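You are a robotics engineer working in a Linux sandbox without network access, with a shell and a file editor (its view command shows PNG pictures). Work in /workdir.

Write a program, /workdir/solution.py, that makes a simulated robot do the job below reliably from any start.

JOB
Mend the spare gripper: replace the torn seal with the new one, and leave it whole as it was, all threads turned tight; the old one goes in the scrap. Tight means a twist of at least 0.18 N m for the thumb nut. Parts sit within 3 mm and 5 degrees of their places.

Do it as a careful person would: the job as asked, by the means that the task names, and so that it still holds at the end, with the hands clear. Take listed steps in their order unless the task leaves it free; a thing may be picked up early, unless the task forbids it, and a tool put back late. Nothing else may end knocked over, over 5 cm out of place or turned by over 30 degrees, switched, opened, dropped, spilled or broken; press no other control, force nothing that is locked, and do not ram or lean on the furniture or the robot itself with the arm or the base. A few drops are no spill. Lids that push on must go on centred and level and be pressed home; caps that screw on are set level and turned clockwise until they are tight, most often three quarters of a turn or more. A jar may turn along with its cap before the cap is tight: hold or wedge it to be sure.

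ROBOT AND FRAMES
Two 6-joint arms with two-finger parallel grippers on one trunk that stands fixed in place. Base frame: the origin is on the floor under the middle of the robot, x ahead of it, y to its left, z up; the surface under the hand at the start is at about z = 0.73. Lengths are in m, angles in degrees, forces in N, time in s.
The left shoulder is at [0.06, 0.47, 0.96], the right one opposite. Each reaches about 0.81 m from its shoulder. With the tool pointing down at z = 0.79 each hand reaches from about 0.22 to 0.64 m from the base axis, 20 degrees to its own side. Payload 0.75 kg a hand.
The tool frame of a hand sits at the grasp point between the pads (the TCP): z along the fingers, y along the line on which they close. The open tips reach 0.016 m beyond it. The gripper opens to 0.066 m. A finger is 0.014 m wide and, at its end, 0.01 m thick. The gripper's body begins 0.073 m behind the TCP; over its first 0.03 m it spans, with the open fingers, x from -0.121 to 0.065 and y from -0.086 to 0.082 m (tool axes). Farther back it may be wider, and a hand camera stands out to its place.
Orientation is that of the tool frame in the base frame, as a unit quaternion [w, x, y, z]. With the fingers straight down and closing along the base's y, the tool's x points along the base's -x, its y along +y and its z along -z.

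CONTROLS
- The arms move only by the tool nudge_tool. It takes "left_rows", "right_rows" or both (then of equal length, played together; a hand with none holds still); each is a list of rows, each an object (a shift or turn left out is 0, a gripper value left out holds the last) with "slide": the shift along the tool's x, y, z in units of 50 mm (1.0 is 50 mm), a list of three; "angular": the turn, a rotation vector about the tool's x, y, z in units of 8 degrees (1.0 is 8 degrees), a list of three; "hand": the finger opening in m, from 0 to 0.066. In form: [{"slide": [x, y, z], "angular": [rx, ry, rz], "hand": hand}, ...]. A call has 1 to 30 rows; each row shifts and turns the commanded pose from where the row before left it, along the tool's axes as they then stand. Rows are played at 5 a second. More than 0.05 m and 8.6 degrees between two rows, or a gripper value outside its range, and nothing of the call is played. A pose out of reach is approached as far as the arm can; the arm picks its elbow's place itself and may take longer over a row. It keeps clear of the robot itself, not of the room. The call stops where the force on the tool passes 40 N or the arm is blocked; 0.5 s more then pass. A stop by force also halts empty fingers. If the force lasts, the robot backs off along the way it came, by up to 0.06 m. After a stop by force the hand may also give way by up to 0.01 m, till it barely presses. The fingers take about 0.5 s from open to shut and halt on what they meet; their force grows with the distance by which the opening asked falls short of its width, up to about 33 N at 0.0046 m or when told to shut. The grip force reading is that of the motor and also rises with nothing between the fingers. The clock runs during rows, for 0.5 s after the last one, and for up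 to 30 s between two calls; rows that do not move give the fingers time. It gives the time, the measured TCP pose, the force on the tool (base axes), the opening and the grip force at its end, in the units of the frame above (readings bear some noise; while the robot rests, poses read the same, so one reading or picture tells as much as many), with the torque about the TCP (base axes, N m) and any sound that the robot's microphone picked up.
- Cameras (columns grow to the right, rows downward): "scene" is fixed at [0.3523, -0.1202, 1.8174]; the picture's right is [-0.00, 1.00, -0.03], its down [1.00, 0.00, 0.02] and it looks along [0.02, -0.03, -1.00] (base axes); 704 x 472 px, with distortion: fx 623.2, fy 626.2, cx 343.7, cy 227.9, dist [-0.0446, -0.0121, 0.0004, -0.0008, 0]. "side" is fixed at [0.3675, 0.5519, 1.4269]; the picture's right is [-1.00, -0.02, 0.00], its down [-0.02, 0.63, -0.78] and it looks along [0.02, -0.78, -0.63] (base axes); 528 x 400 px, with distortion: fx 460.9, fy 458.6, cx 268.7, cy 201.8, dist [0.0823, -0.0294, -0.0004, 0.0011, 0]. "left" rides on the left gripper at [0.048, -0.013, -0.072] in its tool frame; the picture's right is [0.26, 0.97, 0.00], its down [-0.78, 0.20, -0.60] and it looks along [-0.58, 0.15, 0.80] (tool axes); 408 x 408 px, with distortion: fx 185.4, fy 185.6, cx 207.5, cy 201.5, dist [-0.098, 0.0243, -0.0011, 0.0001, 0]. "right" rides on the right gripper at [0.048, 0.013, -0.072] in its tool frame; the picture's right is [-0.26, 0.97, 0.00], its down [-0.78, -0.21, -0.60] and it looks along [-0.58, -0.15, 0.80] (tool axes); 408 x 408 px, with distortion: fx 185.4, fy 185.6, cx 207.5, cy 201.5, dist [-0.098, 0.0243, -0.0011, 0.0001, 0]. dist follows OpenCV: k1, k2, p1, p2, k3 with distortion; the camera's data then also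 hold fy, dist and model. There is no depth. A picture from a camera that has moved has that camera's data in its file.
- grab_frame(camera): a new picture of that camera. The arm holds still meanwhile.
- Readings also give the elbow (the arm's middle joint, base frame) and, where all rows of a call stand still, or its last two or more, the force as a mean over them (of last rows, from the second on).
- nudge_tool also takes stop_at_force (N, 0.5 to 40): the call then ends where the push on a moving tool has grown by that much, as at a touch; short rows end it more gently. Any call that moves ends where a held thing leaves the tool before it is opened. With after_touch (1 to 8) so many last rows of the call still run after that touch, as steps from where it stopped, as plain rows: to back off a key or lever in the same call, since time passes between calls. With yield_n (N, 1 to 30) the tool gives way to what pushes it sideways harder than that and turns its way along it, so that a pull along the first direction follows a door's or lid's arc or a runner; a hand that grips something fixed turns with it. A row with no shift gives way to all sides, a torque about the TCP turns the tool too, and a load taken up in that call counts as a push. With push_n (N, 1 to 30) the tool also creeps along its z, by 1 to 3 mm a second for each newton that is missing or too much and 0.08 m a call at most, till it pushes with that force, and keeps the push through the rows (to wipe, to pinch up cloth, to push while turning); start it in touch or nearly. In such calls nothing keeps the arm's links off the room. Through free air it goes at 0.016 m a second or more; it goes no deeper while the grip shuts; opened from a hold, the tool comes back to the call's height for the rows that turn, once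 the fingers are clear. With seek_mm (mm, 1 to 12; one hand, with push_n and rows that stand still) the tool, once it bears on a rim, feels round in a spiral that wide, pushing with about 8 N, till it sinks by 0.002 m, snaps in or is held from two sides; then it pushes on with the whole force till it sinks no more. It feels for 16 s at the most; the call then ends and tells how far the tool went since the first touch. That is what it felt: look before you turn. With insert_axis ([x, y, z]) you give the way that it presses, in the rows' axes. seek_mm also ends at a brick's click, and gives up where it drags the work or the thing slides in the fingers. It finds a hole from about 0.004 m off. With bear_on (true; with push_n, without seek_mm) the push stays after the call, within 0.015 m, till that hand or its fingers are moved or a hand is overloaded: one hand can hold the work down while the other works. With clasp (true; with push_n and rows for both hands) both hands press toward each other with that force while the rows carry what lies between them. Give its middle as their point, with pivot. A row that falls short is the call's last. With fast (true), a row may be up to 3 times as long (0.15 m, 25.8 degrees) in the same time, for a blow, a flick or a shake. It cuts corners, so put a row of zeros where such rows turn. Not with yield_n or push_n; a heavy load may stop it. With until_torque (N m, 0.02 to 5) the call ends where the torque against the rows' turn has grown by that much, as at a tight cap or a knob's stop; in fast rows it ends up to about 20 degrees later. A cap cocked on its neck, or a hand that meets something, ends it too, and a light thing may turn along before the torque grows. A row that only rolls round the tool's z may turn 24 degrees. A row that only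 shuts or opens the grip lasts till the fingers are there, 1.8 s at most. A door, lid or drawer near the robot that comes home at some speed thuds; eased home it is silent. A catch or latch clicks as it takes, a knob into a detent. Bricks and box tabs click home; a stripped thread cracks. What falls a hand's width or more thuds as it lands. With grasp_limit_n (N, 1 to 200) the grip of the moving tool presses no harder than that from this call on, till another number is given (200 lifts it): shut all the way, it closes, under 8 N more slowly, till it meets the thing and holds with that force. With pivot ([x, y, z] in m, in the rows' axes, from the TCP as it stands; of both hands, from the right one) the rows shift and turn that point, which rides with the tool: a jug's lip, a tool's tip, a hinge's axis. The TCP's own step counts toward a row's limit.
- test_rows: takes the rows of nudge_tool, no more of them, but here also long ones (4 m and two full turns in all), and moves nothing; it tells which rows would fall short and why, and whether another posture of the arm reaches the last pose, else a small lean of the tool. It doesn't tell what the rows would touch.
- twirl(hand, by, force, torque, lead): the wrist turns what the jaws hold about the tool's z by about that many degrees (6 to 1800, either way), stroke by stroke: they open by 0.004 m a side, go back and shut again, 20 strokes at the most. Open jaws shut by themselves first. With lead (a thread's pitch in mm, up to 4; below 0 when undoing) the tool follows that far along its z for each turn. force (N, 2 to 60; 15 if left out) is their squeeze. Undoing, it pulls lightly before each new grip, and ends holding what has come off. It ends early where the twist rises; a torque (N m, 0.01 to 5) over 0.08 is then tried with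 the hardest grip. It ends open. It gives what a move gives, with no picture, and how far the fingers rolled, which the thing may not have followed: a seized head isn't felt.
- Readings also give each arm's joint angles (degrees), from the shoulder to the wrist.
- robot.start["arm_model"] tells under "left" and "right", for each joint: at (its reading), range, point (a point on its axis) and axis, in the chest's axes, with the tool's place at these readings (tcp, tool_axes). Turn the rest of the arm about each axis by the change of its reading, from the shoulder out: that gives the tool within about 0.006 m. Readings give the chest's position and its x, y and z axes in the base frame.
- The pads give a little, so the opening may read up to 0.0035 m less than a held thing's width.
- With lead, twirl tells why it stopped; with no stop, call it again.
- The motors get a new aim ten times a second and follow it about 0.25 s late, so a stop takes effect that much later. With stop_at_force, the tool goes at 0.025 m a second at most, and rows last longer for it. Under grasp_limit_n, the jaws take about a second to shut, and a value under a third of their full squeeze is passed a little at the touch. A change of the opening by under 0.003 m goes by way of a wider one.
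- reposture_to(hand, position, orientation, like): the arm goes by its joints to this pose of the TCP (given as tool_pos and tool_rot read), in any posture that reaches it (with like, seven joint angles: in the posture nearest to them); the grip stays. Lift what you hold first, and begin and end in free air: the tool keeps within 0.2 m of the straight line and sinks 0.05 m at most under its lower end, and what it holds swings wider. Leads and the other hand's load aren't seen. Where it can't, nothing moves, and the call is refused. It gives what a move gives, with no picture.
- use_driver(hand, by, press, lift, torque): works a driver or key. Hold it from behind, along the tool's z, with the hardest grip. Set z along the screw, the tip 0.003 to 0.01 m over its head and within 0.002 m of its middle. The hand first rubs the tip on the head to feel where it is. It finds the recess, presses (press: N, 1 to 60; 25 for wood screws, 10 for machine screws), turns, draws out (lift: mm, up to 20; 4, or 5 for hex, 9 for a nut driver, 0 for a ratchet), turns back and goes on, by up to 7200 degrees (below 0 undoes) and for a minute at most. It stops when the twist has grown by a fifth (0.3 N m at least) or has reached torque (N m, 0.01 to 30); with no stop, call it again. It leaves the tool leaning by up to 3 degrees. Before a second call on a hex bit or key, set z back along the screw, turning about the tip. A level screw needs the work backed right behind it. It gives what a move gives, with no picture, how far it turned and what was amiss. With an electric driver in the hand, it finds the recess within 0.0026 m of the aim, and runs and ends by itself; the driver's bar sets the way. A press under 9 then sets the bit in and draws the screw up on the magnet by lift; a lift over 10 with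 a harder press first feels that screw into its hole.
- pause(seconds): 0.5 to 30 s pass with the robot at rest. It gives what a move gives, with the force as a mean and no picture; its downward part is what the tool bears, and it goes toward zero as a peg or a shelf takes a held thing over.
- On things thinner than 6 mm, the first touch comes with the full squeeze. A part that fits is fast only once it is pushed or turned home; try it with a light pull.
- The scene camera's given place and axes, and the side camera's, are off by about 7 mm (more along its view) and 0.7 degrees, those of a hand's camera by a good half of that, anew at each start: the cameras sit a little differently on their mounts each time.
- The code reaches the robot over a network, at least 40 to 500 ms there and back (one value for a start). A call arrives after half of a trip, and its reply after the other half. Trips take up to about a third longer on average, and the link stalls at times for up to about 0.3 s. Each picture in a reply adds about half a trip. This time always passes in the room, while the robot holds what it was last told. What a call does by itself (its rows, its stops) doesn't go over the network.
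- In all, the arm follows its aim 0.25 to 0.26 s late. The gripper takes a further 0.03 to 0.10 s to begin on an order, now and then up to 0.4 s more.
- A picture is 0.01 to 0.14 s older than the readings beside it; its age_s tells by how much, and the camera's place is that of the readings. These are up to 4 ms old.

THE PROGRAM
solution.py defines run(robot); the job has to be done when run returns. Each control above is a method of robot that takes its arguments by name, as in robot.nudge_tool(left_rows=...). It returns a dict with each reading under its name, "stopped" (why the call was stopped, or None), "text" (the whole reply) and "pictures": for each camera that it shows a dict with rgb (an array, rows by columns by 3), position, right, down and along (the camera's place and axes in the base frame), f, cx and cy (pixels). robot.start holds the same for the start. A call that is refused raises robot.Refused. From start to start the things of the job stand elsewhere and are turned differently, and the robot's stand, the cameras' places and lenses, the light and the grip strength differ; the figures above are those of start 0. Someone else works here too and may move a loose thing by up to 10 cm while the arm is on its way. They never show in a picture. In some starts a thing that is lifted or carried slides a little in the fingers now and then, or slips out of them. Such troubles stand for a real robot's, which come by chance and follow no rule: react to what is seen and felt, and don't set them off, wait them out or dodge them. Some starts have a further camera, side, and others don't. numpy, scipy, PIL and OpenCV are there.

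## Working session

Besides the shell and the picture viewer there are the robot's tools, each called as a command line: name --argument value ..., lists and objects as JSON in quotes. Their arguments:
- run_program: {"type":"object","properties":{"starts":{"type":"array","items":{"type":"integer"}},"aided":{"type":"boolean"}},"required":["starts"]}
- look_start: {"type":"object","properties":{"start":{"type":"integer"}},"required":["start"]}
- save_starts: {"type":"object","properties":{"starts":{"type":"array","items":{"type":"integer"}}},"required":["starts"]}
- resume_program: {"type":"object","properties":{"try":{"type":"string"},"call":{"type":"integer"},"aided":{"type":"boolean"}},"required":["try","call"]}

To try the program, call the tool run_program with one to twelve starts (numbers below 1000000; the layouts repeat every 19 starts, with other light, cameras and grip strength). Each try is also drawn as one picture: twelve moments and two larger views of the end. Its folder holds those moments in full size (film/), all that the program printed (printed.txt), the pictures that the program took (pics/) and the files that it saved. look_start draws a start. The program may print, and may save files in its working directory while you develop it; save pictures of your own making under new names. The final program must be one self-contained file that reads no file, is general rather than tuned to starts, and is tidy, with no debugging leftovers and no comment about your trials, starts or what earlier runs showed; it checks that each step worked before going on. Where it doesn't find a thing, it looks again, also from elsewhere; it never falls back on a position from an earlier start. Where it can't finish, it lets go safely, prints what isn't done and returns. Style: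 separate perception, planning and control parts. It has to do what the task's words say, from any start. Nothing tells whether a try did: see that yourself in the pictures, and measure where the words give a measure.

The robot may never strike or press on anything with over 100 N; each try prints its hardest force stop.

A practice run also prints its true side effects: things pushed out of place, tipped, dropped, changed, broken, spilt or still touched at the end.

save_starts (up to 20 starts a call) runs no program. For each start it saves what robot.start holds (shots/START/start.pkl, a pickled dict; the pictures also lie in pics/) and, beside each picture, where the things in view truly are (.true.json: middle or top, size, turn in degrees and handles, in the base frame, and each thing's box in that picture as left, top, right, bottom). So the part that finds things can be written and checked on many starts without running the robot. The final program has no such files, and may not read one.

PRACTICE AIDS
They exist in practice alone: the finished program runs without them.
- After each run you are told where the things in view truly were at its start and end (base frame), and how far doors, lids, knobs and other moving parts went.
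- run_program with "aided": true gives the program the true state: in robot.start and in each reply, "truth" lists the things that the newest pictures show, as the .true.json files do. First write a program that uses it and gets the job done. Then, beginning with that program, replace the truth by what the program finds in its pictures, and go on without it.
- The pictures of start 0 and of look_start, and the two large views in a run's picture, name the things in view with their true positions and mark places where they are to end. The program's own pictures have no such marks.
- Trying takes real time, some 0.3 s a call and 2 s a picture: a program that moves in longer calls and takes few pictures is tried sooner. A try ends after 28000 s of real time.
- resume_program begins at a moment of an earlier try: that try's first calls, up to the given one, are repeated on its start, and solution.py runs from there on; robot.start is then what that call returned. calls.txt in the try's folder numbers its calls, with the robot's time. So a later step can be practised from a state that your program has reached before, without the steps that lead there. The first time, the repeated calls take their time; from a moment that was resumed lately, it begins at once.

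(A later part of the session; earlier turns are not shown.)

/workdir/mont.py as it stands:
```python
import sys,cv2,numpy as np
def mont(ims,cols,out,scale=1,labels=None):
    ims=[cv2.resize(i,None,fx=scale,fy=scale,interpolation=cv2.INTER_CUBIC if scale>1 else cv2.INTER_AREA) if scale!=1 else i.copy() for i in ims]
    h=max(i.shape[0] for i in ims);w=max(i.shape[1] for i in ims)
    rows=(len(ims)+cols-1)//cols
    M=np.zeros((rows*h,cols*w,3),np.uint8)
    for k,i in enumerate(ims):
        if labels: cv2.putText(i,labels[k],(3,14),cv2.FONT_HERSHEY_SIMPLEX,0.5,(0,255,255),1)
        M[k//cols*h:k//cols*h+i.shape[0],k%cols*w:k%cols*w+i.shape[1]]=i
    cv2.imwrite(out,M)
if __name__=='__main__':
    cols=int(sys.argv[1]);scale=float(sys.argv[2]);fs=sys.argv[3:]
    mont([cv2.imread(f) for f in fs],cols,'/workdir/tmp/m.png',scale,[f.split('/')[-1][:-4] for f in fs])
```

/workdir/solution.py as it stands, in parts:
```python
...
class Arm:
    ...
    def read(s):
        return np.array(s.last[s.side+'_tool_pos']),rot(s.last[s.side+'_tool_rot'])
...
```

View /workdir/tmp/m.png

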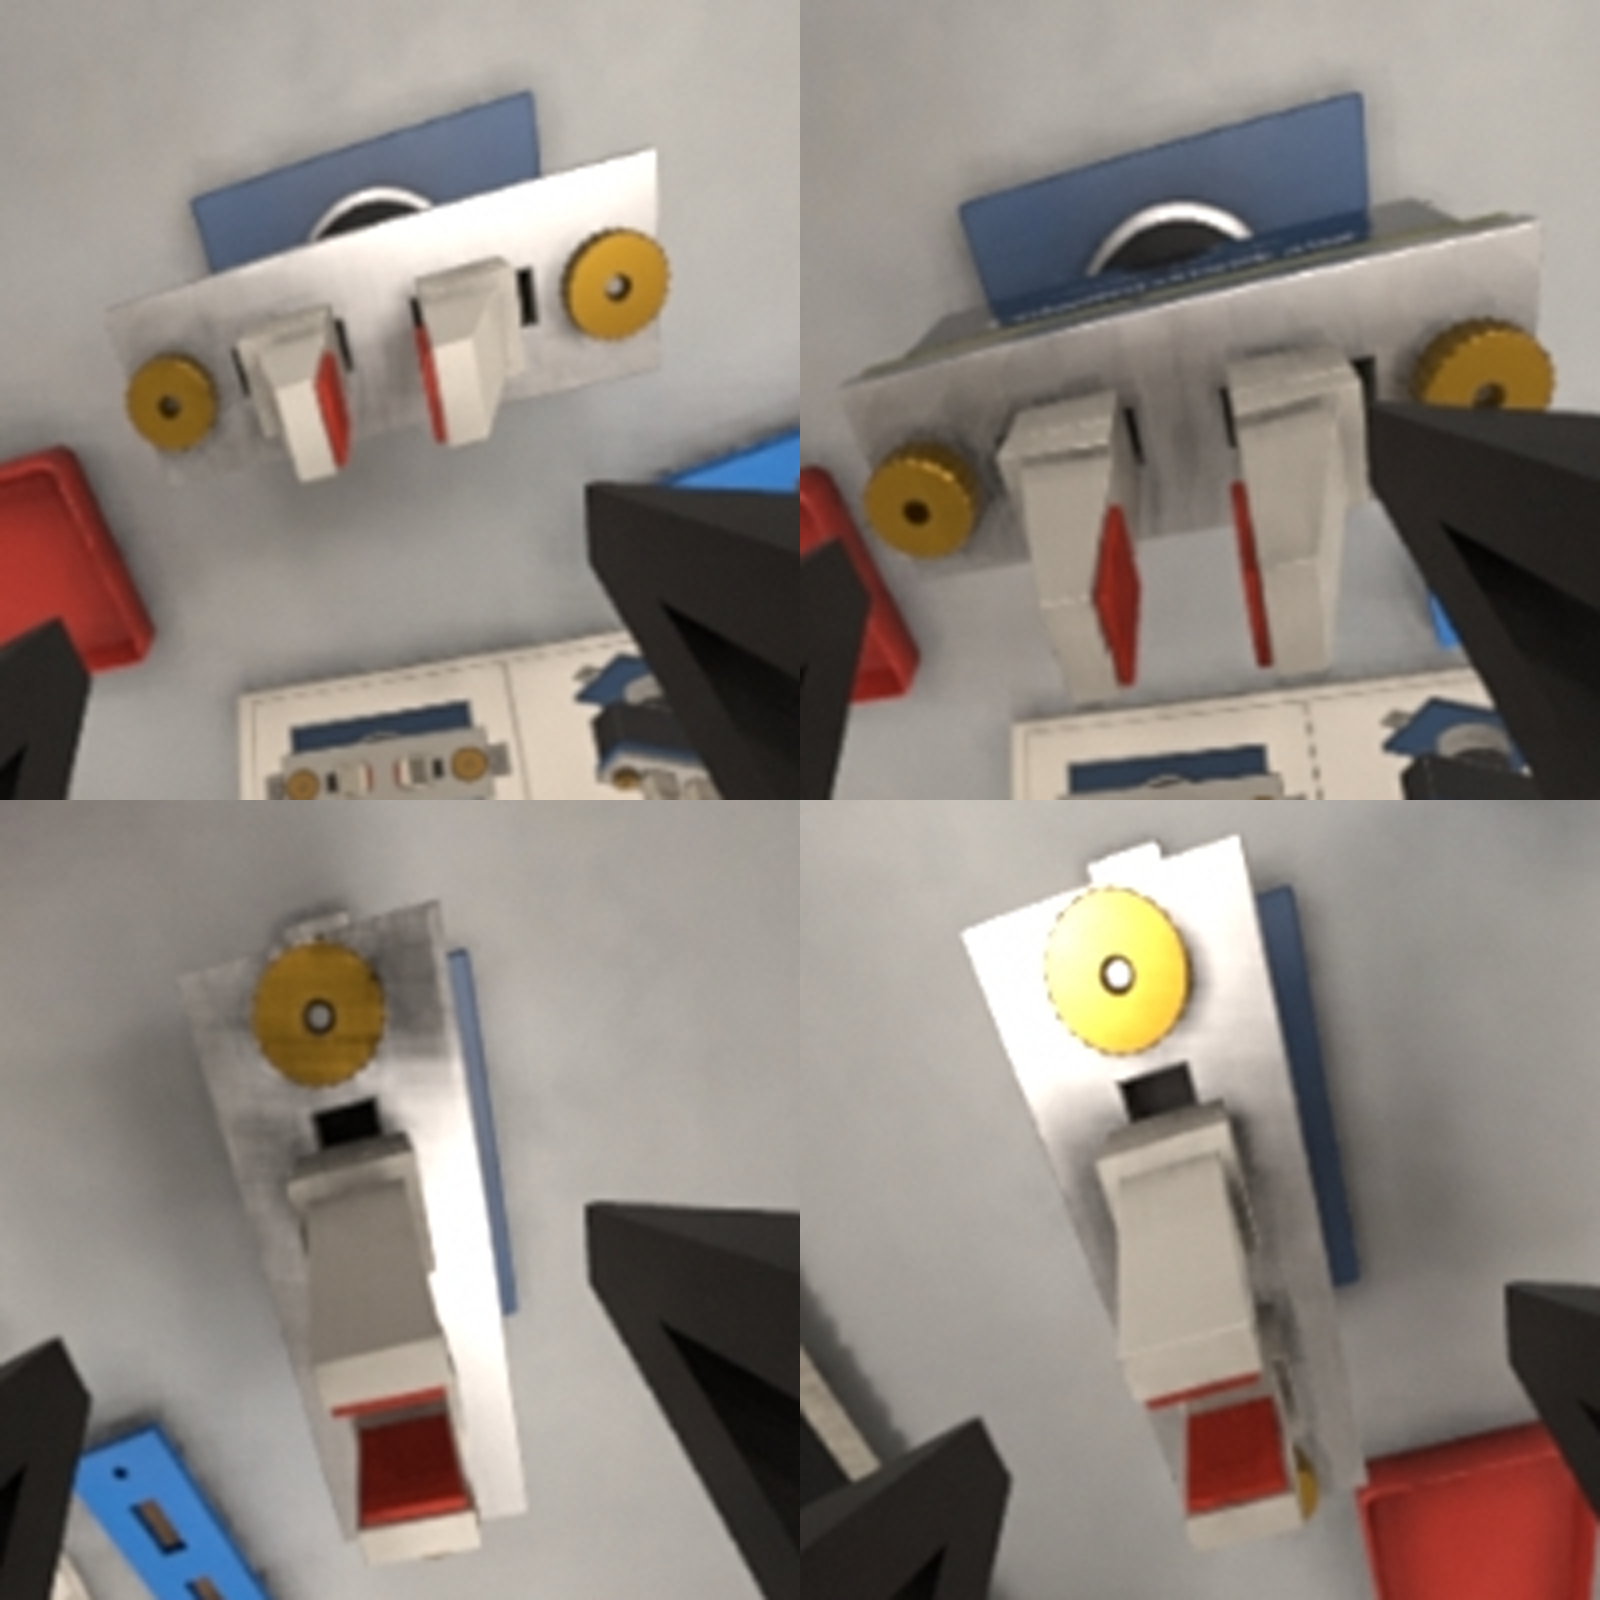

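```bash
cd /workdir; python3 - <<'E'
import cv2,pickle,numpy as np
from mont import mont
L=pickle.load(open('runs/002_start7/log.pkl','rb'))
last=None;ims=[]
for k,(kind,p,R,r) in enumerate(L):
    if kind=='go': last=r
    else:
        c=list(r['pictures'])[0]
        print(k,c,last['right_gripper_width'],r['pictures'][c]['position'],last['right_tool_pos'])
def grid(im,x,y,w,h,s,g=1.0):
    c=cv2.resize(im[y:y+h,x:x+w],None,fx=s,fy=s,interpolation=cv2.INTER_CUBIC)
    c=(255*(c/255.)**g).astype(np.uint8)
    for u in range((x+19)//20*20,x+w,20):
        cv2.line(c,(int((u-x+.5)*s),0),(int((u-x+.5)*s),8),(0,255,0),1);cv2.putText(c,str(u),(int((u-x)*s),20),0,0.4,(0,255,0),1)
    for v in range((y+19)//20*20,y+h,20):
        cv2.line(c,(0,int((v-y+.5)*s)),(8,int((v-y+.5)*s)),(0,255,0),1);cv2.putText(c,str(v),(10,int((v-y)*s)+5),0,0.4,(0,255,0),1)
    return c
d='runs/002_start7/pics/'
mont([grid(cv2.imread(d+n+'_right.png'),0,120,408,288,2,0.5) for n in ('003','019','023','026')],2,'tmp/m.png')
E
```

```text
2 right 0.0657 [ 0.3106 -0.1183  1.1033] [0.3595, -0.1319, 1.0308]
4 right 0.0657 [ 0.2868 -0.1148  1.0346] [0.3351, -0.1295, 0.9622]
6 right 0.0657 [ 0.3503 -0.1962  1.0859] [0.3631, -0.1493, 1.0126]
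8 right 0.0657 [ 0.3496 -0.2001  1.0408] [0.3634, -0.1527, 0.9695]
10 right 0.0657 [ 0.3509 -0.238   1.0376] [0.3637, -0.1909, 0.9645]
12 right 0.0657 [ 0.3525 -0.2955  1.0083] [0.3652, -0.2482, 0.9358]
15 right 0.0502 [ 0.3509 -0.2967  1.0659] [0.3635, -0.2497, 0.9927]
17 right 0.0353 [ 0.3512 -0.2968  1.0665] [0.3638, -0.2496, 0.9934]
19 right 0.025 [ 0.3513 -0.2964  1.0682] [0.364, -0.2494, 0.9949]
21 right 0.0123 [ 0.3513 -0.2964  1.0687] [0.3642, -0.2493, 0.9954]
23 right 0.0 [ 0.3511 -0.2963  1.0688] [0.3641, -0.2491, 0.9957]
49 right 0.066 [ 0.3771 -0.0814  1.0929] [0.3651, -0.1304, 1.0209]
51 right 0.066 [ 0.3769 -0.0585  1.0468] [0.365, -0.1073, 0.975]
52 scene 0.066 [-0.2275  0.3894  1.186 ] [0.365, -0.1073, 0.975]
53 side 0.066 [ 0.1086 -0.2091  1.7594] [0.365, -0.1073, 0.975]
```

View /workdir/tmp/m.png

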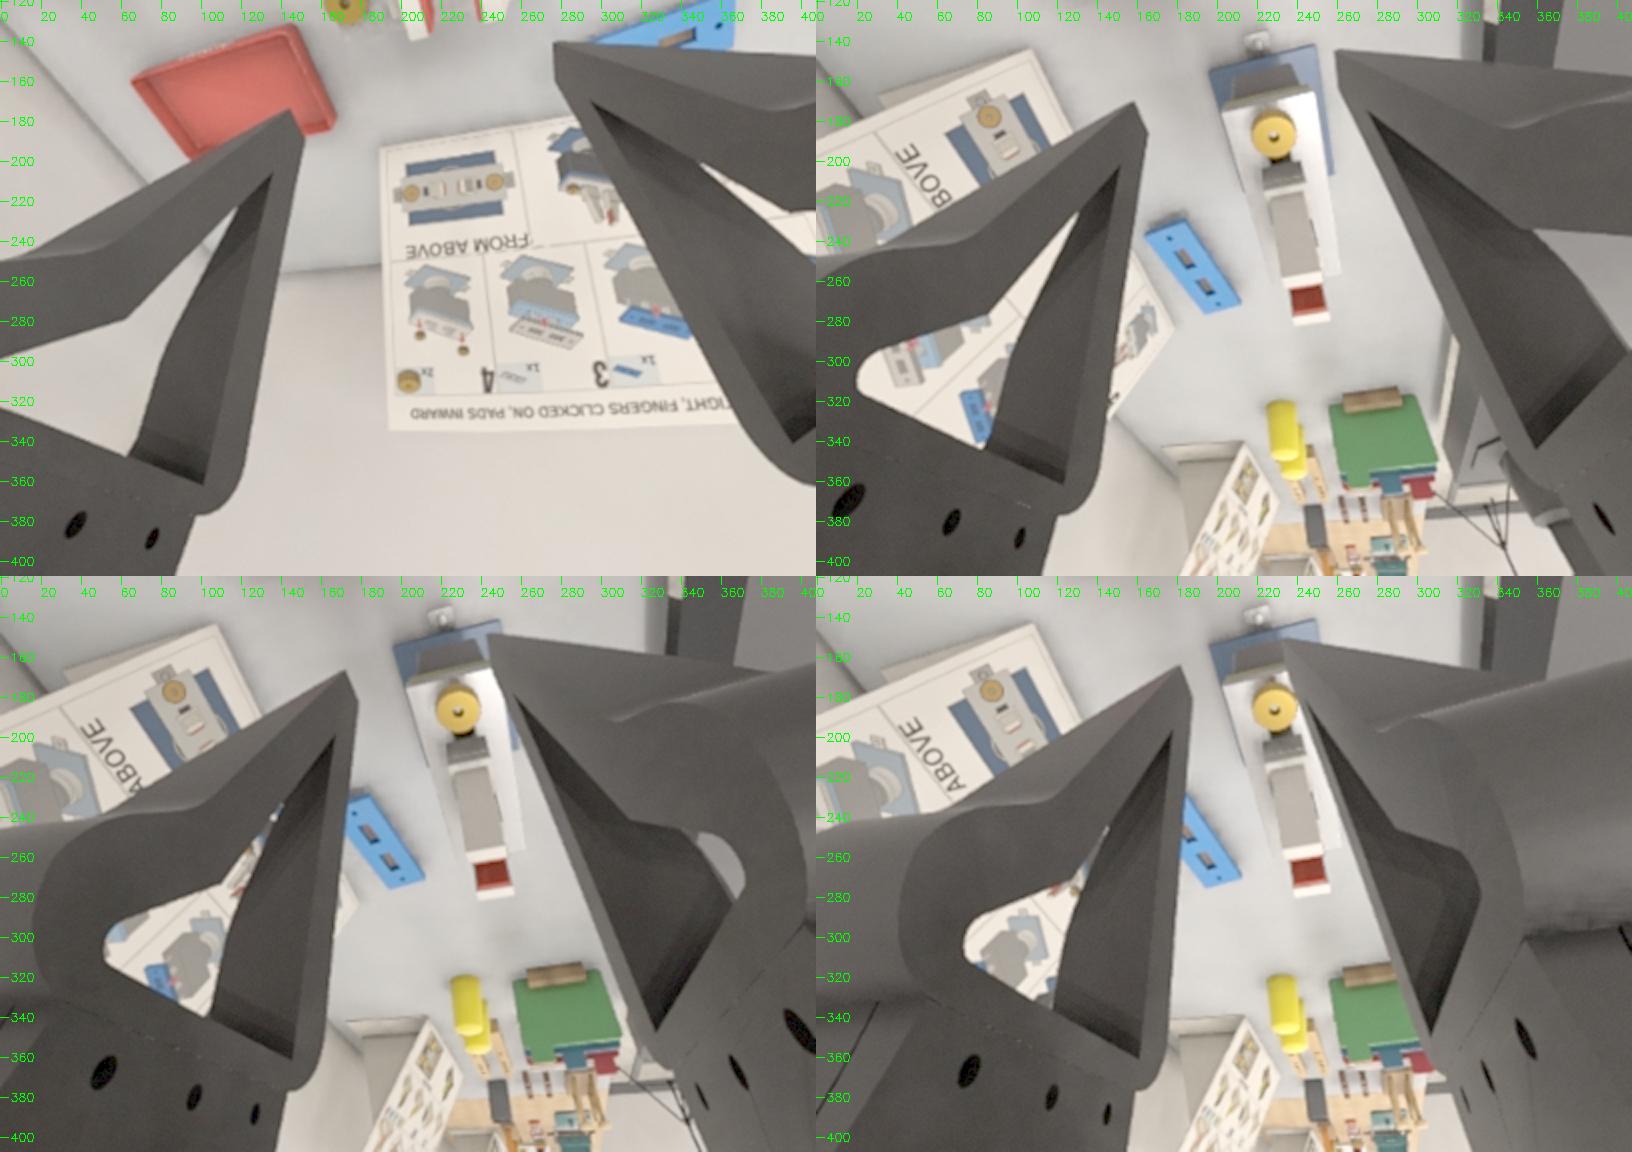

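```bash
cd /workdir; mkdir -p src; cat > src/a_geometry.py <<'E'
import numpy as np
import cv2
from scipy.spatial import ConvexHull
from scipy.spatial.transform import Rotation

MM = 1e-3
DEG = np.pi / 180


# ----------------------------------------------------------------------------
# Rigid transforms
# ----------------------------------------------------------------------------

def pose(position=(0, 0, 0), rotation=None):
    T = np.eye(4)
    T[:3, 3] = position
    if rotation is not None:
        T[:3, :3] = rotation
    return T


def rot(vector):
    return cv2.Rodrigues(np.array(vector, float))[0]


def rotvec(R):
    return Rotation.from_matrix(R).as_rotvec()


def shift(x=0.0, y=0.0, z=0.0):
    return pose((x, y, z))


def turn(x=0.0, y=0.0, z=0.0):
    return pose(rotation=rot((x, y, z)))


def inv(T):
    return pose(-T[:3, :3].T @ T[:3, 3], T[:3, :3].T)


def apply(T, points):
    return np.asarray(points) @ T[:3, :3].T + T[:3, 3]


def step(twist):
    """The transform that shifts by twist[:3] and turns by twist[3:]."""
    return pose(twist[:3], rot(twist[3:]))


def gap(A, B):
    """The twist, in A's own axes, that leads from A to B."""
    D = inv(A) @ B
    return np.r_[D[:3, 3], rotvec(D[:3, :3])]


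def skew(v):
    return np.array([[0, -v[2], v[1]], [v[2], 0, -v[0]], [-v[1], v[0], 0]])


def adjoint(T):
    """Maps a twist given in frame T to the frame that T is given in."""
    R = T[:3, :3]
    return np.block([[R, skew(T[:3, 3]) @ R], [np.zeros((3, 3)), R]])


def unit(v):
    v = np.asarray(v, float)
    return v / (np.linalg.norm(v, axis=-1, keepdims=True) + 1e-12)


def wrap(angle, period=2 * np.pi):
    return (angle + period / 2) % period - period / 2


def yaw_of(T):
    return np.arctan2(T[1, 0] - T[0, 1], T[0, 0] + T[1, 1])


def tilt_of(T):
    return np.arccos(np.clip(T[2, 2], -1, 1))


def upright(position, yaw=0.0):
    return pose(position, rot((0, 0, yaw)))


def spread(shift_mm, turn_deg):
    """A diagonal pose covariance from standard deviations."""
    return np.diag(np.r_[np.broadcast_to(shift_mm, 3) * MM, np.broadcast_to(turn_deg, 3) * DEG] ** 2)


FLIP = turn(y=np.pi)
E
cat > src/b_vision.py <<'E'


# ----------------------------------------------------------------------------
# Perception: pictures, shapes and the edge fit
# ----------------------------------------------------------------------------

class Picture:
    """One camera picture with its lens and the pose that was reported for it."""

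    def __init__(self, data):
        self.rgb = np.ascontiguousarray(data["rgb"][:, :, :3], np.uint8)
        self.height, self.width = self.rgb.shape[:2]
        self.K = np.array([[data["f"], 0, data["cx"]], [0, data.get("fy", data["f"]), data["cy"]], [0, 0, 1.0]])
        self.dist = np.array(data.get("dist", np.zeros(5)), float)
        axes = np.array([data["right"], data["down"], data["along"]], float).T
        self.reported = pose(data["position"], Rotation.from_matrix(axes).as_matrix())
        self.lab = self._balanced_lab()
        smooth = cv2.GaussianBlur(self.lab, (0, 0), 0.6)
        self.dx = cv2.Scharr(smooth, cv2.CV_32F, 1, 0, scale=1 / 32)
        self.dy = cv2.Scharr(smooth, cv2.CV_32F, 0, 1, scale=1 / 32)

    def _balanced_lab(self):
        """Lab colours, scaled so that the bench and the walls come out a fixed neutral grey."""
        rgb = self.rgb.astype(np.float32) / 255
        flat = rgb[::3, ::3].reshape(-1, 3)
        top, low = flat.max(1), flat.min(1)
        plain = (top - low < 0.33 * top) & (top < 0.98) & (top > 0.45 * np.percentile(top, 90))
        grey = np.median(flat[plain] if plain.sum() > 50 else flat, 0) + 1e-3
        self.balanced = rgb * (0.62 / grey).astype(np.float32)
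        return cv2.cvtColor(np.clip(self.balanced, 0, 1), cv2.COLOR_RGB2Lab)

    def project(self, points):
        """Pixels of points given in the camera's frame."""
        z = np.maximum(points[..., 2], 1e-4)
        x, y = np.clip(points[..., 0] / z, -3, 3), np.clip(points[..., 1] / z, -3, 3)
        k1, k2, p1, p2, k3 = self.dist
        r2 = x * x + y * y
        bounded = np.minimum(r2, 2.0 * (self.width / self.K[0, 0]) ** 2 / 3)
        radial = 1 + bounded * (k1 + bounded * (k2 + bounded * k3))
        u = x * radial + 2 * p1 * x * y + p2 * (r2 + 2 * x * x)
        v = y * radial + 2 * p2 * x * y + p1 * (r2 + 2 * y * y)
        return np.stack([u * self.K[0, 0] + self.K[0, 2], v * self.K[1, 1] + self.K[1, 2]], -1)

    def rays(self, pixels):
        """Directions (z = 1) in the camera's frame through the given pixels."""
        pixels = np.asarray(pixels, float).reshape(-1, 1, 2)
        stop = (cv2.TERM_CRITERIA_COUNT, 20, 0)
        xy = cv2.undistortPointsIter(pixels, self.K, self.dist, None, None, stop)[:, 0]
        return np.c_[xy, np.ones(len(xy))]

    def inside(self, pixels, border=2):
        u, v = pixels[..., 0], pixels[..., 1]
        return (u > border) & (v > border) & (u < self.width - 1 - border) & (v < self.height - 1 - border)

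    @staticmethod
    def sample(image, pixels):
        grid = np.atleast_3d(pixels.T).T.astype(np.float32) if pixels.ndim == 2 else pixels.astype(np.float32)
        values = cv2.remap(image, grid[..., 0], grid[..., 1], cv2.INTER_LINEAR, borderMode=cv2.BORDER_REPLICATE)
        return values[0] if pixels.ndim == 2 else values


# What an edge looks like: the direction, in Lab, in which the inside differs from the outside.
ANY = (0.0, 0.0, 0.0)
DARK = (-1.0, 0.0, 0.0)
LIGHT = (1.0, 0.0, 0.0)
YELLOW = (0.0, 0.1, 1.0)
BLUE = (0.0, 0.0, -1.0)
NAVY = (-0.7, 0.0, -0.7)
RED = (0.0, 1.0, 0.3)


class Shape:
    """Edge samples of a rigid thing, and the convex solids with which it hides others."""

    FIELDS = ("point", "tangent", "face", "wall", "outward", "look", "outline_only", "crease_only", "weight")

    def __init__(self):
        self.samples = {name: [] for name in self.FIELDS}
        self.solids = []
        self.corners = []

    def add(self, point, tangent, face, wall, outward=None, look=ANY, only=None, weight=1.0):
        """Edge points between two faces; `outward` leads away from the side that `look` describes."""
        count = len(point)
        outward = wall if outward is None else outward
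        for name, value in zip(self.FIELDS[:6], (point, unit(tangent), unit(face), unit(wall), unit(outward), look)):
            self.samples[name].append(np.broadcast_to(np.asarray(value, float), (count, 3)))
        for name, value in zip(self.FIELDS[6:], (only == "outline", only == "crease", weight)):
            self.samples[name].append(np.full(count, value))

    def line(self, a, b, face, wall, pitch=2.5 * MM, **options):
        a, b = np.asarray(a, float), np.asarray(b, float)
        count = max(2, round(float(np.linalg.norm(b - a)) / pitch))
        t = (np.arange(count)[:, None] + 1) / (count + 1)
        self.add(a + t * (b - a), b - a, face, wall, **options)

    def circle(self, centre, radius, up, hole=False, count=32, **options):
        angle = (np.arange(count) + 0.5) * 2 * np.pi / count
        radial = np.c_[np.cos(angle), np.sin(angle), np.zeros(count)]
        wall = -radial if hole else radial
        face = np.array([0, 0, up])
        self.add(np.asarray(centre) + radius * radial, np.cross([0, 0, 1], radial), face,
                 face if hole else wall, outward=-wall if hole else None, **options)

    def opening(self, centre, half_x, half_y, **options):
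        """The rim of a rectangular hole in a face that looks up."""
        signs = np.array([[1, 1, 0], [-1, 1, 0], [-1, -1, 0], [1, -1, 0]])
        corner = np.asarray(centre) + signs * [half_x, half_y, 0]
        for k in range(4):
            outward = signs[k] + signs[(k + 1) % 4]
            self.line(corner[k], corner[(k + 1) % 4], (0, 0, 1), (0, 0, 1), outward=outward, **options)

    def solid(self, corners):
        corners = np.asarray(corners, float)
        self.solids.append(np.unique(np.round(ConvexHull(corners).equations, 7), axis=0))
        self.corners.append(corners)

    def block(self, low, high, z0, z1, top=None, edges="tsb", hides=True, **options):
        """A box, or with `top` a tapered one; `edges` picks its top, side and bottom edges."""
        def ring(lo, hi, z):
            return np.array([[hi[0], hi[1], z], [lo[0], hi[1], z], [lo[0], lo[1], z], [hi[0], lo[1], z]])
        under, over = ring(low, high, z0), ring(*(top or (low, high)), z1)
        walls = [np.cross(under[(k + 1) % 4] - under[k], over[k] - under[k]) for k in range(4)]
        for k in range(4):
            following = (k + 1) % 4
            if "t" in edges:
                self.line(over[k], over[following], (0, 0, 1), walls[k], **options)
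            if "b" in edges:
                self.line(under[k], under[following], (0, 0, -1), walls[k], **options)
            if "s" in edges:
                self.line(under[k], over[k], walls[k - 1], walls[k], **options)
        if hides:
            self.solid(np.r_[under, over])

    def cylinder(self, centre, radius, z0, z1):
        angle = np.arange(12) * np.pi / 6
        ring = np.asarray(centre) + radius * np.c_[np.cos(angle), np.sin(angle)]
        self.solid(np.r_[np.c_[ring, np.full(12, z0)], np.c_[ring, np.full(12, z1)]])

    def include(self, other, T=np.eye(4), edges=True):
        if edges:
            for name in self.FIELDS:
                value = getattr(other, name)
                if name == "point":
                    value = apply(T, value)
                elif name in ("tangent", "face", "wall", "outward"):
                    value = value @ T[:3, :3].T
                self.samples[name].append(value)
        for corners in other.corners:
            self.solid(apply(T, corners))
        return self

    def done(self):
        for name, parts in self.samples.items():
            setattr(self, name, np.concatenate(parts) if parts else np.zeros((0, 3)))
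        return self

    def hides(self, eye, points, margin=0.0):
        """Which of the points cannot be seen from the eye; all in the shape's frame."""
        hidden = np.zeros(len(points), bool)
        for planes in self.solids:
            start = planes[:, :3] @ eye + planes[:, 3] - margin
            rate = (points - eye) @ planes[:, :3].T
            with np.errstate(divide="ignore", invalid="ignore"):
                crossing = -start / rate
            enter = np.where(rate < 0, crossing, 0).max(1)
            leave = np.where(rate >= 0, crossing, 1).min(1)
            hidden |= np.maximum(enter, 0) < np.minimum(leave, 1)
        return hidden


class Outline:
    """The visible edge samples of a shape at pose T in the camera's frame, and how they move with it."""

    def __init__(self, picture, shape, T, blockers=(), spacing=1.5):
        eye = inv(T)[:3, 3]
        sight = unit(eye - shape.point)
        front_face = np.sum(sight * shape.face, 1) > 0
        front_wall = np.sum(sight * shape.wall, 1) > 0
        keep = front_face | front_wall
        keep &= ~(shape.outline_only & front_face & front_wall)
        keep &= ~(shape.crease_only & (front_face != front_wall))
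        seen = apply(T, shape.point)
        pixel = picture.project(seen)
        keep &= picture.inside(pixel, 3) & (seen[:, 2] > 0.01)
        index = np.flatnonzero(keep)
        index = index[~shape.hides(eye, shape.point[index], -0.15 * MM)]
        for blocker, place, margin in blockers:
            back = inv(place)
            index = index[~blocker.hides(back[:3, 3], apply(back, seen[index]), margin)]
        R, point = T[:3, :3], shape.point[index]
        seen, pixel = seen[index], pixel[index]
        lens = np.stack([(picture.project(seen + 1e-5 * axis) - pixel) / 1e-5 for axis in R.T], -1)

        def flow(direction):
            return np.einsum("nij,nj->ni", lens, direction[index])

        along = flow(shape.tangent)
        normal = unit(along[:, ::-1] * [1, -1])
        outline = (front_face != front_wall)[index, None]
        away = np.where(outline, flow(shape.face + shape.wall), flow(shape.outward))
        normal *= np.where(np.sum(normal * away, 1) < 0, -1, 1)[:, None]
        pull = np.einsum("ni,nij->nj", normal, lens)
        self.index, self.pixel, self.normal = index, pixel, normal
        self.jacobian = np.c_[pull, np.cross(point, pull)]
        self.look = shape.look[index]
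        self.weight = shape.weight[index] * np.clip(np.linalg.norm(along, axis=1) * 2.5 * MM / spacing, 0.1, 1)


class EdgeEvidence:
    """Colour steps found across each sample of an outline, within `reach` pixels."""

    PITCH = 0.5
    FAINT, CLEAR = 0.8, 3.0

    def __init__(self, picture, outline, reach):
        self.outline = outline
        self.offset = np.arange(-reach, reach + 0.01, self.PITCH)
        normal = outline.normal[:, None]
        tangent = normal[..., ::-1] * [1, -1]
        grid = outline.pixel[:, None] + self.offset[None, :, None] * normal
        dx = sum(picture.sample(picture.dx, grid + side * tangent) for side in (-0.7, 0.7)) / 2
        dy = sum(picture.sample(picture.dy, grid + side * tangent) for side in (-0.7, 0.7)) / 2
        across = dx * normal[..., :1] + dy * normal[..., 1:]
        lengthwise = dx * tangent[..., :1] + dy * tangent[..., 1:]
        look = outline.look[:, None]
        free = ~outline.look.any(1)[:, None]
        strength = np.where(free, np.linalg.norm(across, axis=2), -np.sum(across * look, 2))
        askew = np.where(free, np.linalg.norm(lengthwise, axis=2), np.abs(np.sum(lengthwise * look, 2)))
        before, here, after = strength[:, :-2], strength[:, 1:-1], strength[:, 2:]
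        peak = (here > before) & (here >= after) & (here > self.FAINT)
        straight = np.clip(2 - 3.5 * askew[:, 1:-1] / np.maximum(here, 1e-6), 0, 1)
        excess = np.maximum(here - self.FAINT, 0)
        quality = np.where(peak, straight * excess / (excess + self.CLEAR), 0)
        where = self.offset[1:-1] + self.PITCH * 0.5 * (before - after) / np.minimum(before - 2 * here + after, -1e-9)
        best = np.argsort(-quality, 1)[:, :max(3, int(reach // 2) + 2)]
        self.quality = np.take_along_axis(quality, best, 1)
        self.where = np.where(self.quality > 0, np.take_along_axis(where, best, 1), 1e3)

    def support(self, moved, sigma):
        """Support from each candidate step when the samples have moved so many pixels."""
        return self.quality * np.exp(-0.5 * ((self.where - moved[..., None]) / sigma) ** 2)

    def score(self, moved, sigma):
        return np.log1p(self.support(moved, sigma).max(-1) / 0.15) @ self.outline.weight

    def equations(self, moved, sigma):
        """Weights and aims (pixels) of the samples for one step of the robust fit."""
        support = self.support(moved, sigma)
        share = support / (support.sum(1, keepdims=True) + 0.1)
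        total = share.sum(1)
        return total * self.outline.weight, (share * self.where).sum(1) / np.maximum(total, 1e-9)


class Fit:
    """A shape's pose in the camera's frame, its covariance and how well the picture bears it out."""

    def __init__(self, T, covariance, information=np.zeros((6, 6)), match=0.0, count=0.0, score=0.0):
        self.T, self.covariance, self.information = T, covariance, information
        self.match, self.count, self.score = match, count, score


EDGE_NOISE = 0.9


def settle_edges(evidence, twist, prior_twist, prior_information, sigmas):
    """Robust least squares on linearised edges; returns the twist and the edges' information."""
    J = evidence.outline.jacobian
    for sigma in sigmas:
        weight, aim = evidence.equations(J @ twist, sigma)
        weight = weight / max(EDGE_NOISE, sigma) ** 2
        information = J.T @ (J * weight[:, None])
        twist = np.linalg.solve(information + prior_information,
                                J.T @ (weight * aim) + prior_information @ prior_twist)
    return twist, information


def polish(picture, shape, T, prior, prior_information, blockers, rounds=2):
    """Draws the shape onto the nearest edges."""
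    for _ in range(rounds):
        outline = Outline(picture, shape, T, blockers)
        if len(outline.index) < 6:
            return None
        evidence = EdgeEvidence(picture, outline, 3.5)
        twist, information = settle_edges(evidence, np.zeros(6), gap(T, prior), prior_information, (1.0, 0.8, 0.6, 0.6))
        T = T @ step(twist)
    moved = outline.jacobian @ twist
    off = gap(prior, T)
    count = outline.weight.sum()
    match = (evidence.support(moved, 0.8).max(1) > 0.12) @ outline.weight / count
    score = 0.5 * (evidence.score(moved, 0.7) - 0.35 * count) - 0.5 * off @ prior_information @ off
    return Fit(T, np.linalg.inv(information + prior_information), information, match, count, score)


def fit_shape(picture, shape, prior, covariance, blockers=(), tries=4):
    """The most likely pose of a shape near a prior one, both in the camera's frame; None if out of sight."""
    outline = Outline(picture, shape, prior, blockers)
    if len(outline.index) < 6:
        return None
    J = outline.jacobian
    prior_information = np.linalg.inv(covariance)
    doubt = np.percentile(np.sqrt(np.einsum("ni,ij,nj->n", J, covariance, J)), 80)
    evidence = EdgeEvidence(picture, outline, float(np.clip(np.ceil(2.5 * doubt + 2), 4, 16)))
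    normal = np.random.default_rng(0).standard_normal((300, 6))
    normal[0] = 0
    twists = normal @ np.linalg.cholesky(covariance).T
    coarse = float(np.clip(0.4 * doubt, 1.0, 2.5))
    ranking = np.argsort(-(0.5 * evidence.score(twists @ J.T, coarse) - 0.25 * np.sum(normal ** 2, 1)))
    found = []
    for k in [0, *ranking[:3 * tries]]:
        twist, _ = settle_edges(evidence, twists[k], np.zeros(6), prior_information, np.geomspace(coarse, 0.7, 6))
        found.append((0.5 * evidence.score(J @ twist, 0.8) - 0.5 * twist @ prior_information @ twist, twist))
    distinct = []
    for _, twist in sorted(found, key=lambda entry: -entry[0]):
        if all(np.abs(J @ (twist - other)).max() > 1.0 for other in distinct):
            distinct.append(twist)
    fits = [polish(picture, shape, prior @ step(twist), prior, prior_information, blockers)
            for twist in distinct[:tries]]
    return max((fit for fit in fits if fit), key=lambda fit: fit.score, default=None)
E
cat > dev.py <<'E'
import glob,pickle,json,sys,os
for _f in sorted(glob.glob('/workdir/src/[a-y]_*.py')):
    exec(compile(open(_f).read(),_f,'exec'))
from mont import mont
np.set_printoptions(precision=2,suppress=True,linewidth=170)
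def load_pic(path):
    d=json.load(open(path+'.json')); d['rgb']=cv2.imread(path+'.png')[:,:,::-1]
    return Picture(d)
def overlay(pic,items,scale=4,box=None,pad=15,size=None,gamma=1.0):
    outs=[Outline(pic,s,T,b) for s,T,b in items]
    px=np.concatenate([o.pixel for o in outs])
    if box is None:
        if len(px)==0: box=(0,0,pic.width,pic.height)
        else:
            lo=np.maximum(px.min(0)-pad,0).astype(int);hi=np.minimum(px.max(0)+pad,[pic.width,pic.height]).astype(int)
            box=(lo[0],lo[1],hi[0],hi[1])
    if size: scale=size/max(box[2]-box[0],box[3]-box[1])
    im=cv2.resize(pic.rgb[box[1]:box[3],box[0]:box[2],::-1],None,fx=scale,fy=scale,interpolation=cv2.INTER_CUBIC)
    im=(255*(im/255.)**gamma).astype(np.uint8)
    cols=[(0,255,0),(255,0,255),(255,255,0),(0,128,255)]
    for k,o in enumerate(outs):
        for p in o.pixel:
            q=((p-box[:2]+.5)*scale-.5)*16
            cv2.circle(im,(int(q[0]),int(q[1])),16,cols[k%4],-1,cv2.LINE_AA,4)
    return im
def fmt(t): return '[%s | %s]'%(' '.join('%6.1f'%(x/MM) for x in t[:3]),' '.join('%5.1f'%(x/DEG) for x in t[3:]))
def qpose(p,q): return pose(p,Rotation.from_quat([q[1],q[2],q[3],q[0]]).as_matrix())
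E
cat > t1.py <<'E'
from dev import *
# triangulate finger corners from hand picks
L=pickle.load(open('runs/002_start7/log.pkl','rb'))
s=pickle.load(open('shots/7/start.pkl','rb'))
for side in ('right','left'):
    Ms=[]
    for i in range(19):
        s=pickle.load(open(f'shots/{i}/start.pkl','rb'))
        Ms.append(gap(np.eye(4),inv(qpose(s[side+'_tool_pos'],s[side+'_tool_rot']))@Picture(s['pictures'][side]).reported))
    Ms=np.array(Ms);print(side,fmt(Ms.mean(0)),fmt(Ms.std(0)),Ms.mean(0)[3:]*1000)
    if side=='right':M=step(Ms.mean(0))
pic=load_pic('runs/002_start7/pics/003_right')
def onplane(px,y):
    r=M[:3,:3]@pic.rays([px])[0];o=M[:3,3]
    return (o+r*(y-o[1])/r[1])/MM
for n,px in dict(A=(277,141),B=(277,160),C=(370,330)).items(): print(n,onplane(px,0.0329))
for n,px in dict(A=(145,174),B=(152,189),C=(123,335)).items(): print(n,onplane(px,-0.0329))
def tri(obs):
    A=np.zeros((3,3));b=np.zeros(3)
    for px,y in obs:
        r=unit(M[:3,:3]@pic.rays([px])[0]);o=M[:3,3]-[0,y,0]
        P=np.eye(3)-np.outer(r,r);A+=P;b+=P@o
    return np.linalg.solve(A,b)/MM
print(tri([((277,141),.0329),((234,151),.0125)]),tri([((145,174),-.0329),((181,164),-.0125)]))
print('window corner',tri([((102,362),-.0329),((161,360),-.0125)]))
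print('kink',tri([((50,230),-.0329),((125,231),-.0125)]))
E
python3 t1.py
```

```text
right [  48.2   12.8  -72.1 | -25.7 -33.3 100.8] [   0.8    0.5    0.9 |   0.1   0.1   0.1] [-447.87 -581.58 1759.46]
left [  48.3  -12.9  -72.4 | -31.1 -23.9  72.4] [   0.3    0.2    0.2 |   0.1   0.1   0.1] [-543.65 -417.85 1264.06]
A [19.08 32.9  -2.05]
B [10.24 32.9  -0.56]
C [  2.63  32.9  -61.01]
A [ 10.47 -32.9   18.21]
B [  0.77 -32.9   17.46]
C [-13.13 -32.9  -52.09]
[13.16  4.11 12.32] [12.21  1.92 14.47]
window corner [-13.41  -5.06 -59.4 ]
kink [ 28.25   3.08 -45.41]
```

```bash
cd /workdir; cat > t1.py <<'E'
from dev import *
MOUNT={'right':pose([.048,.013,-.072],rot([-.44787,-.58158,1.75946])),'left':pose([.048,-.013,-.072],rot([-.54365,-.41785,1.26406]))}
# tips from dark masks
res=[]
ims=[]
for i in range(19):
  s=pickle.load(open(f'shots/{i}/start.pkl','rb'))
  for side in ('right','left'):
    ims.append(s['pictures'][side]['rgb'][100:260,90:330,::-1])
mont(ims[0::2],5,'tmp/m.png',1.3)
E
python3 t1.py
```

```text
(no output)
```

View /workdir/tmp/m.png

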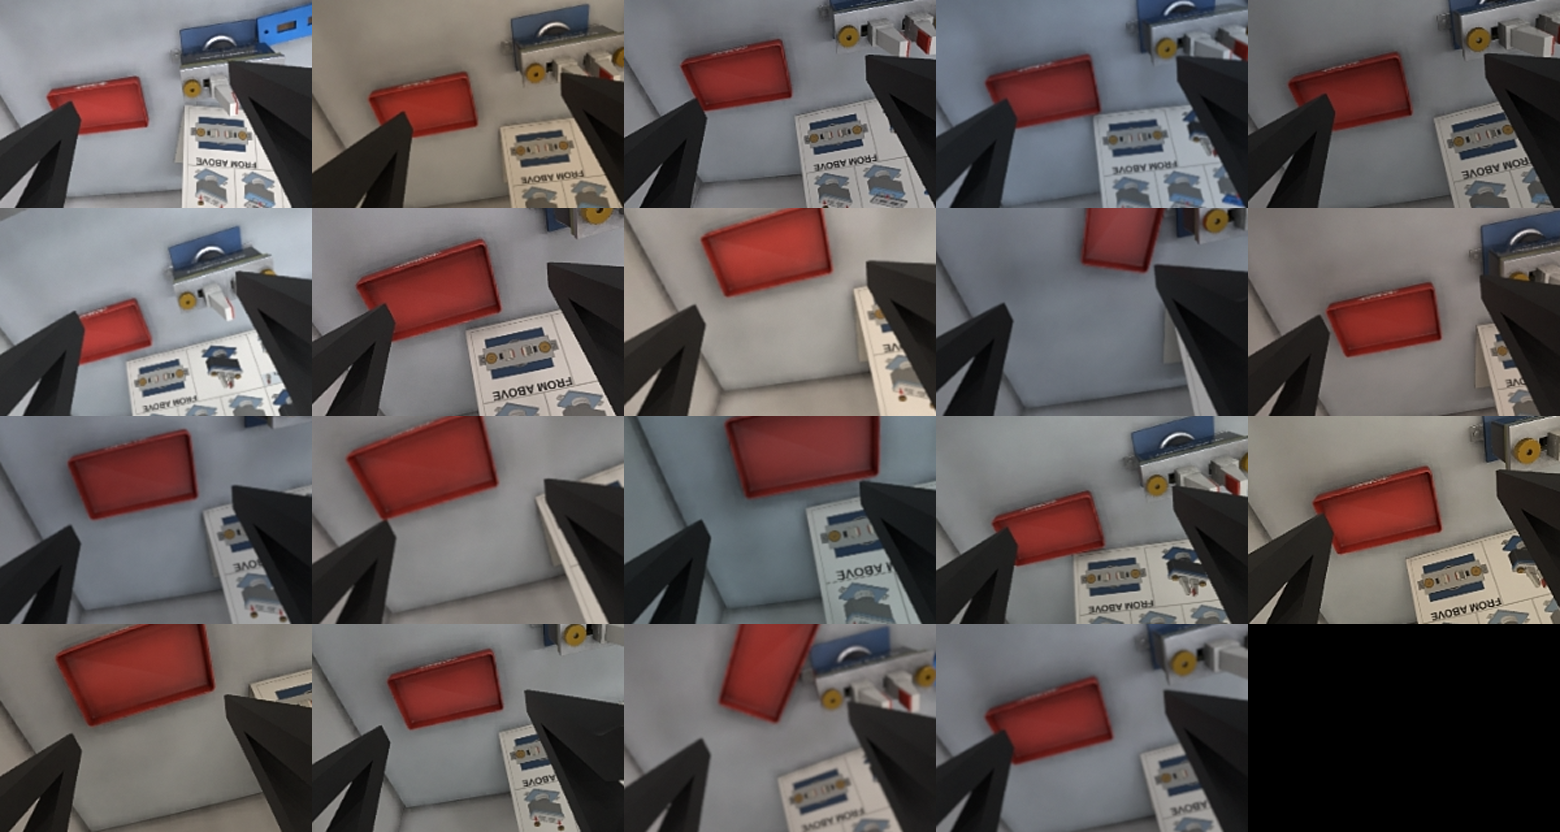

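```bash
cd /workdir; cat >> dev.py <<'E'
def bundle(build,par,free,groups,rounds=4,sig=0.7,prior_sd=2.0,verbose=True):
    """build(par,key)->Shape; groups: dict(T,prior,cov,views=[(pic,key,blockers)])"""
    p0=dict(par)
    for it in range(rounds):
        n=len(free);H=np.eye(n)/prior_sd**2;g=np.array([(p0[k]-par[k])/prior_sd**2 for k in free]);back=[];ss=0;sw=0
        cache={}
        for G in groups:
            A=np.zeros((6+n,6+n));b=np.zeros(6+n)
            for pic,key,bl in G['views']:
                if key not in cache:
                    s=build(par,key);ds=[]
                    for k in free:
                        e=1e-4
                        s2=build({**par,k:par[k]+e},key)
                        if len(s2.point)!=len(s.point): e=-e;s2=build({**par,k:par[k]+e},key)
                        ds.append((s2.point-s.point)/e)
                    cache[key]=(s,np.array(ds))
                s,ds=cache[key]
                o=Outline(pic,s,G['T'],bl)
                if len(o.index)<5: continue
                ev=EdgeEvidence(pic,o,4)
                w,aim=ev.equations(np.zeros(len(o.index)),sig)
                J=np.c_[o.jacobian,np.einsum('knj,nj->nk',ds[:,o.index],o.jacobian[:,:3])]
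                ss+=w@aim**2;sw+=w.sum()
                w=w/0.5**2
                A+=J.T@(J*w[:,None]);b+=J.T@(w*aim)
            P=np.linalg.inv(G['cov']);A[:6,:6]+=P;b[:6]+=P@gap(G['T'],G['prior'])
            Ai=np.linalg.inv(A[:6,:6])
            H+=A[6:,6:]-A[6:,:6]@Ai@A[:6,6:];g+=b[6:]-A[6:,:6]@Ai@b[:6]
            back.append((Ai,A[:6,6:],b[:6]))
        d=np.linalg.solve(H,g);sd=np.sqrt(np.diag(np.linalg.inv(H)))
        for k,x in zip(free,d): par[k]+=x
        for G,(Ai,B,b) in zip(groups,back): G['T']=G['T']@step(Ai@(b-B@d))
    if verbose: print('rms %.3f n %.0f'%(np.sqrt(ss/sw),sw),' '.join('%s=%.2f(%.2f)'%(k,par[k],s) for k,s in zip(free,sd)))
    return par
E
cat > t1.py <<'E'
from dev import *
MOUNT={'right':pose([.048,.013,-.072],rot([-.44787,-.58158,1.75946])),'left':pose([.048,-.013,-.072],rot([-.54365,-.41785,1.26406]))}
def build(p,w):
    s=Shape()
    for g in (1,-1):
        def P(x,y,z): return np.array([x*MM,g*(w/2+y*MM),z*MM])
        A=P(p['a'],p['ya'],p['z']);B=P(-p['b'],p['ya'],p['z']);C=P(-p['c'],p['yc'],-45);D=P(p['dx'],p['dy'],-15)
        up=(0.5,0,-1)
        s.line(A+(B-A)*0.05,B+(A-B)*0.05,up,up,outward=(0,-g,0),look=DARK,pitch=1*MM)
        s.line(B,C,up,up,outward=(0,-g,0),look=DARK,pitch=1.5*MM)
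        s.line(A,D,up,up,outward=(1,0,0),look=DARK,pitch=1.5*MM)
    return s.done()
par=dict(a=8.,b=2.,z=14.,ya=0.,c=12.,yc=0.,dx=14.,dy=14.)
L=pickle.load(open('runs/002_start7/log.pkl','rb'))
views=[(load_pic(f'runs/002_start7/pics/{n}_right'),w,()) for n,w in (('015',.0657),('019',.0502),('023',.0353),('026',.025))]
pic=views[0][0]
M=MOUNT['right']
def tri(obs,M):
    A=np.zeros((3,3));b=np.zeros(3)
    for px,y in obs:
        r=unit(M[:3,:3]@pic.rays([px])[0]);o=M[:3,3]-[0,y,0]
        P=np.eye(3)-np.outer(r,r);A+=P;b+=P@o
    return np.linalg.solve(A,b)/MM
print(tri([((277,141),.0329),((145,174),-.0329)],M),tri([((277,160),.0329),((152,189),-.0329)],M))
# mean over starts of the tip pixels, by dark mask
for side in ('right','left'):
  out=[]
  for i in range(19):
    s=pickle.load(open(f'shots/{i}/start.pkl','rb'))
    p=Picture(s['pictures'][side])
    out.append(p.lab[...,0]<32)
  cv2.imwrite(f'tmp/{side}.png',cv2.resize((255*(1-np.mean(out,0))).astype(np.uint8),None,fx=2,fy=2))
mont([cv2.imread('tmp/right.png'),cv2.imread('tmp/left.png')],2,'tmp/m.png')
for side in MOUNT:
  print(pic.project(apply(inv(MOUNT[side]),np.array([[5,33,16],[-5,33,16],[5,-33,16],[-5,-33,16]])*MM))*2)
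E
python3 t1.py
```

```text
[13.45  3.89 11.01] [ 3.95  3.43 11.18]
[[534.84 311.17]
 [537.68 345.3 ]
 [295.16 368.47]
 [309.9  396.64]]
[[534.62 368.36]
 [519.87 396.53]
 [294.93 311.06]
 [292.09 345.2 ]]
```

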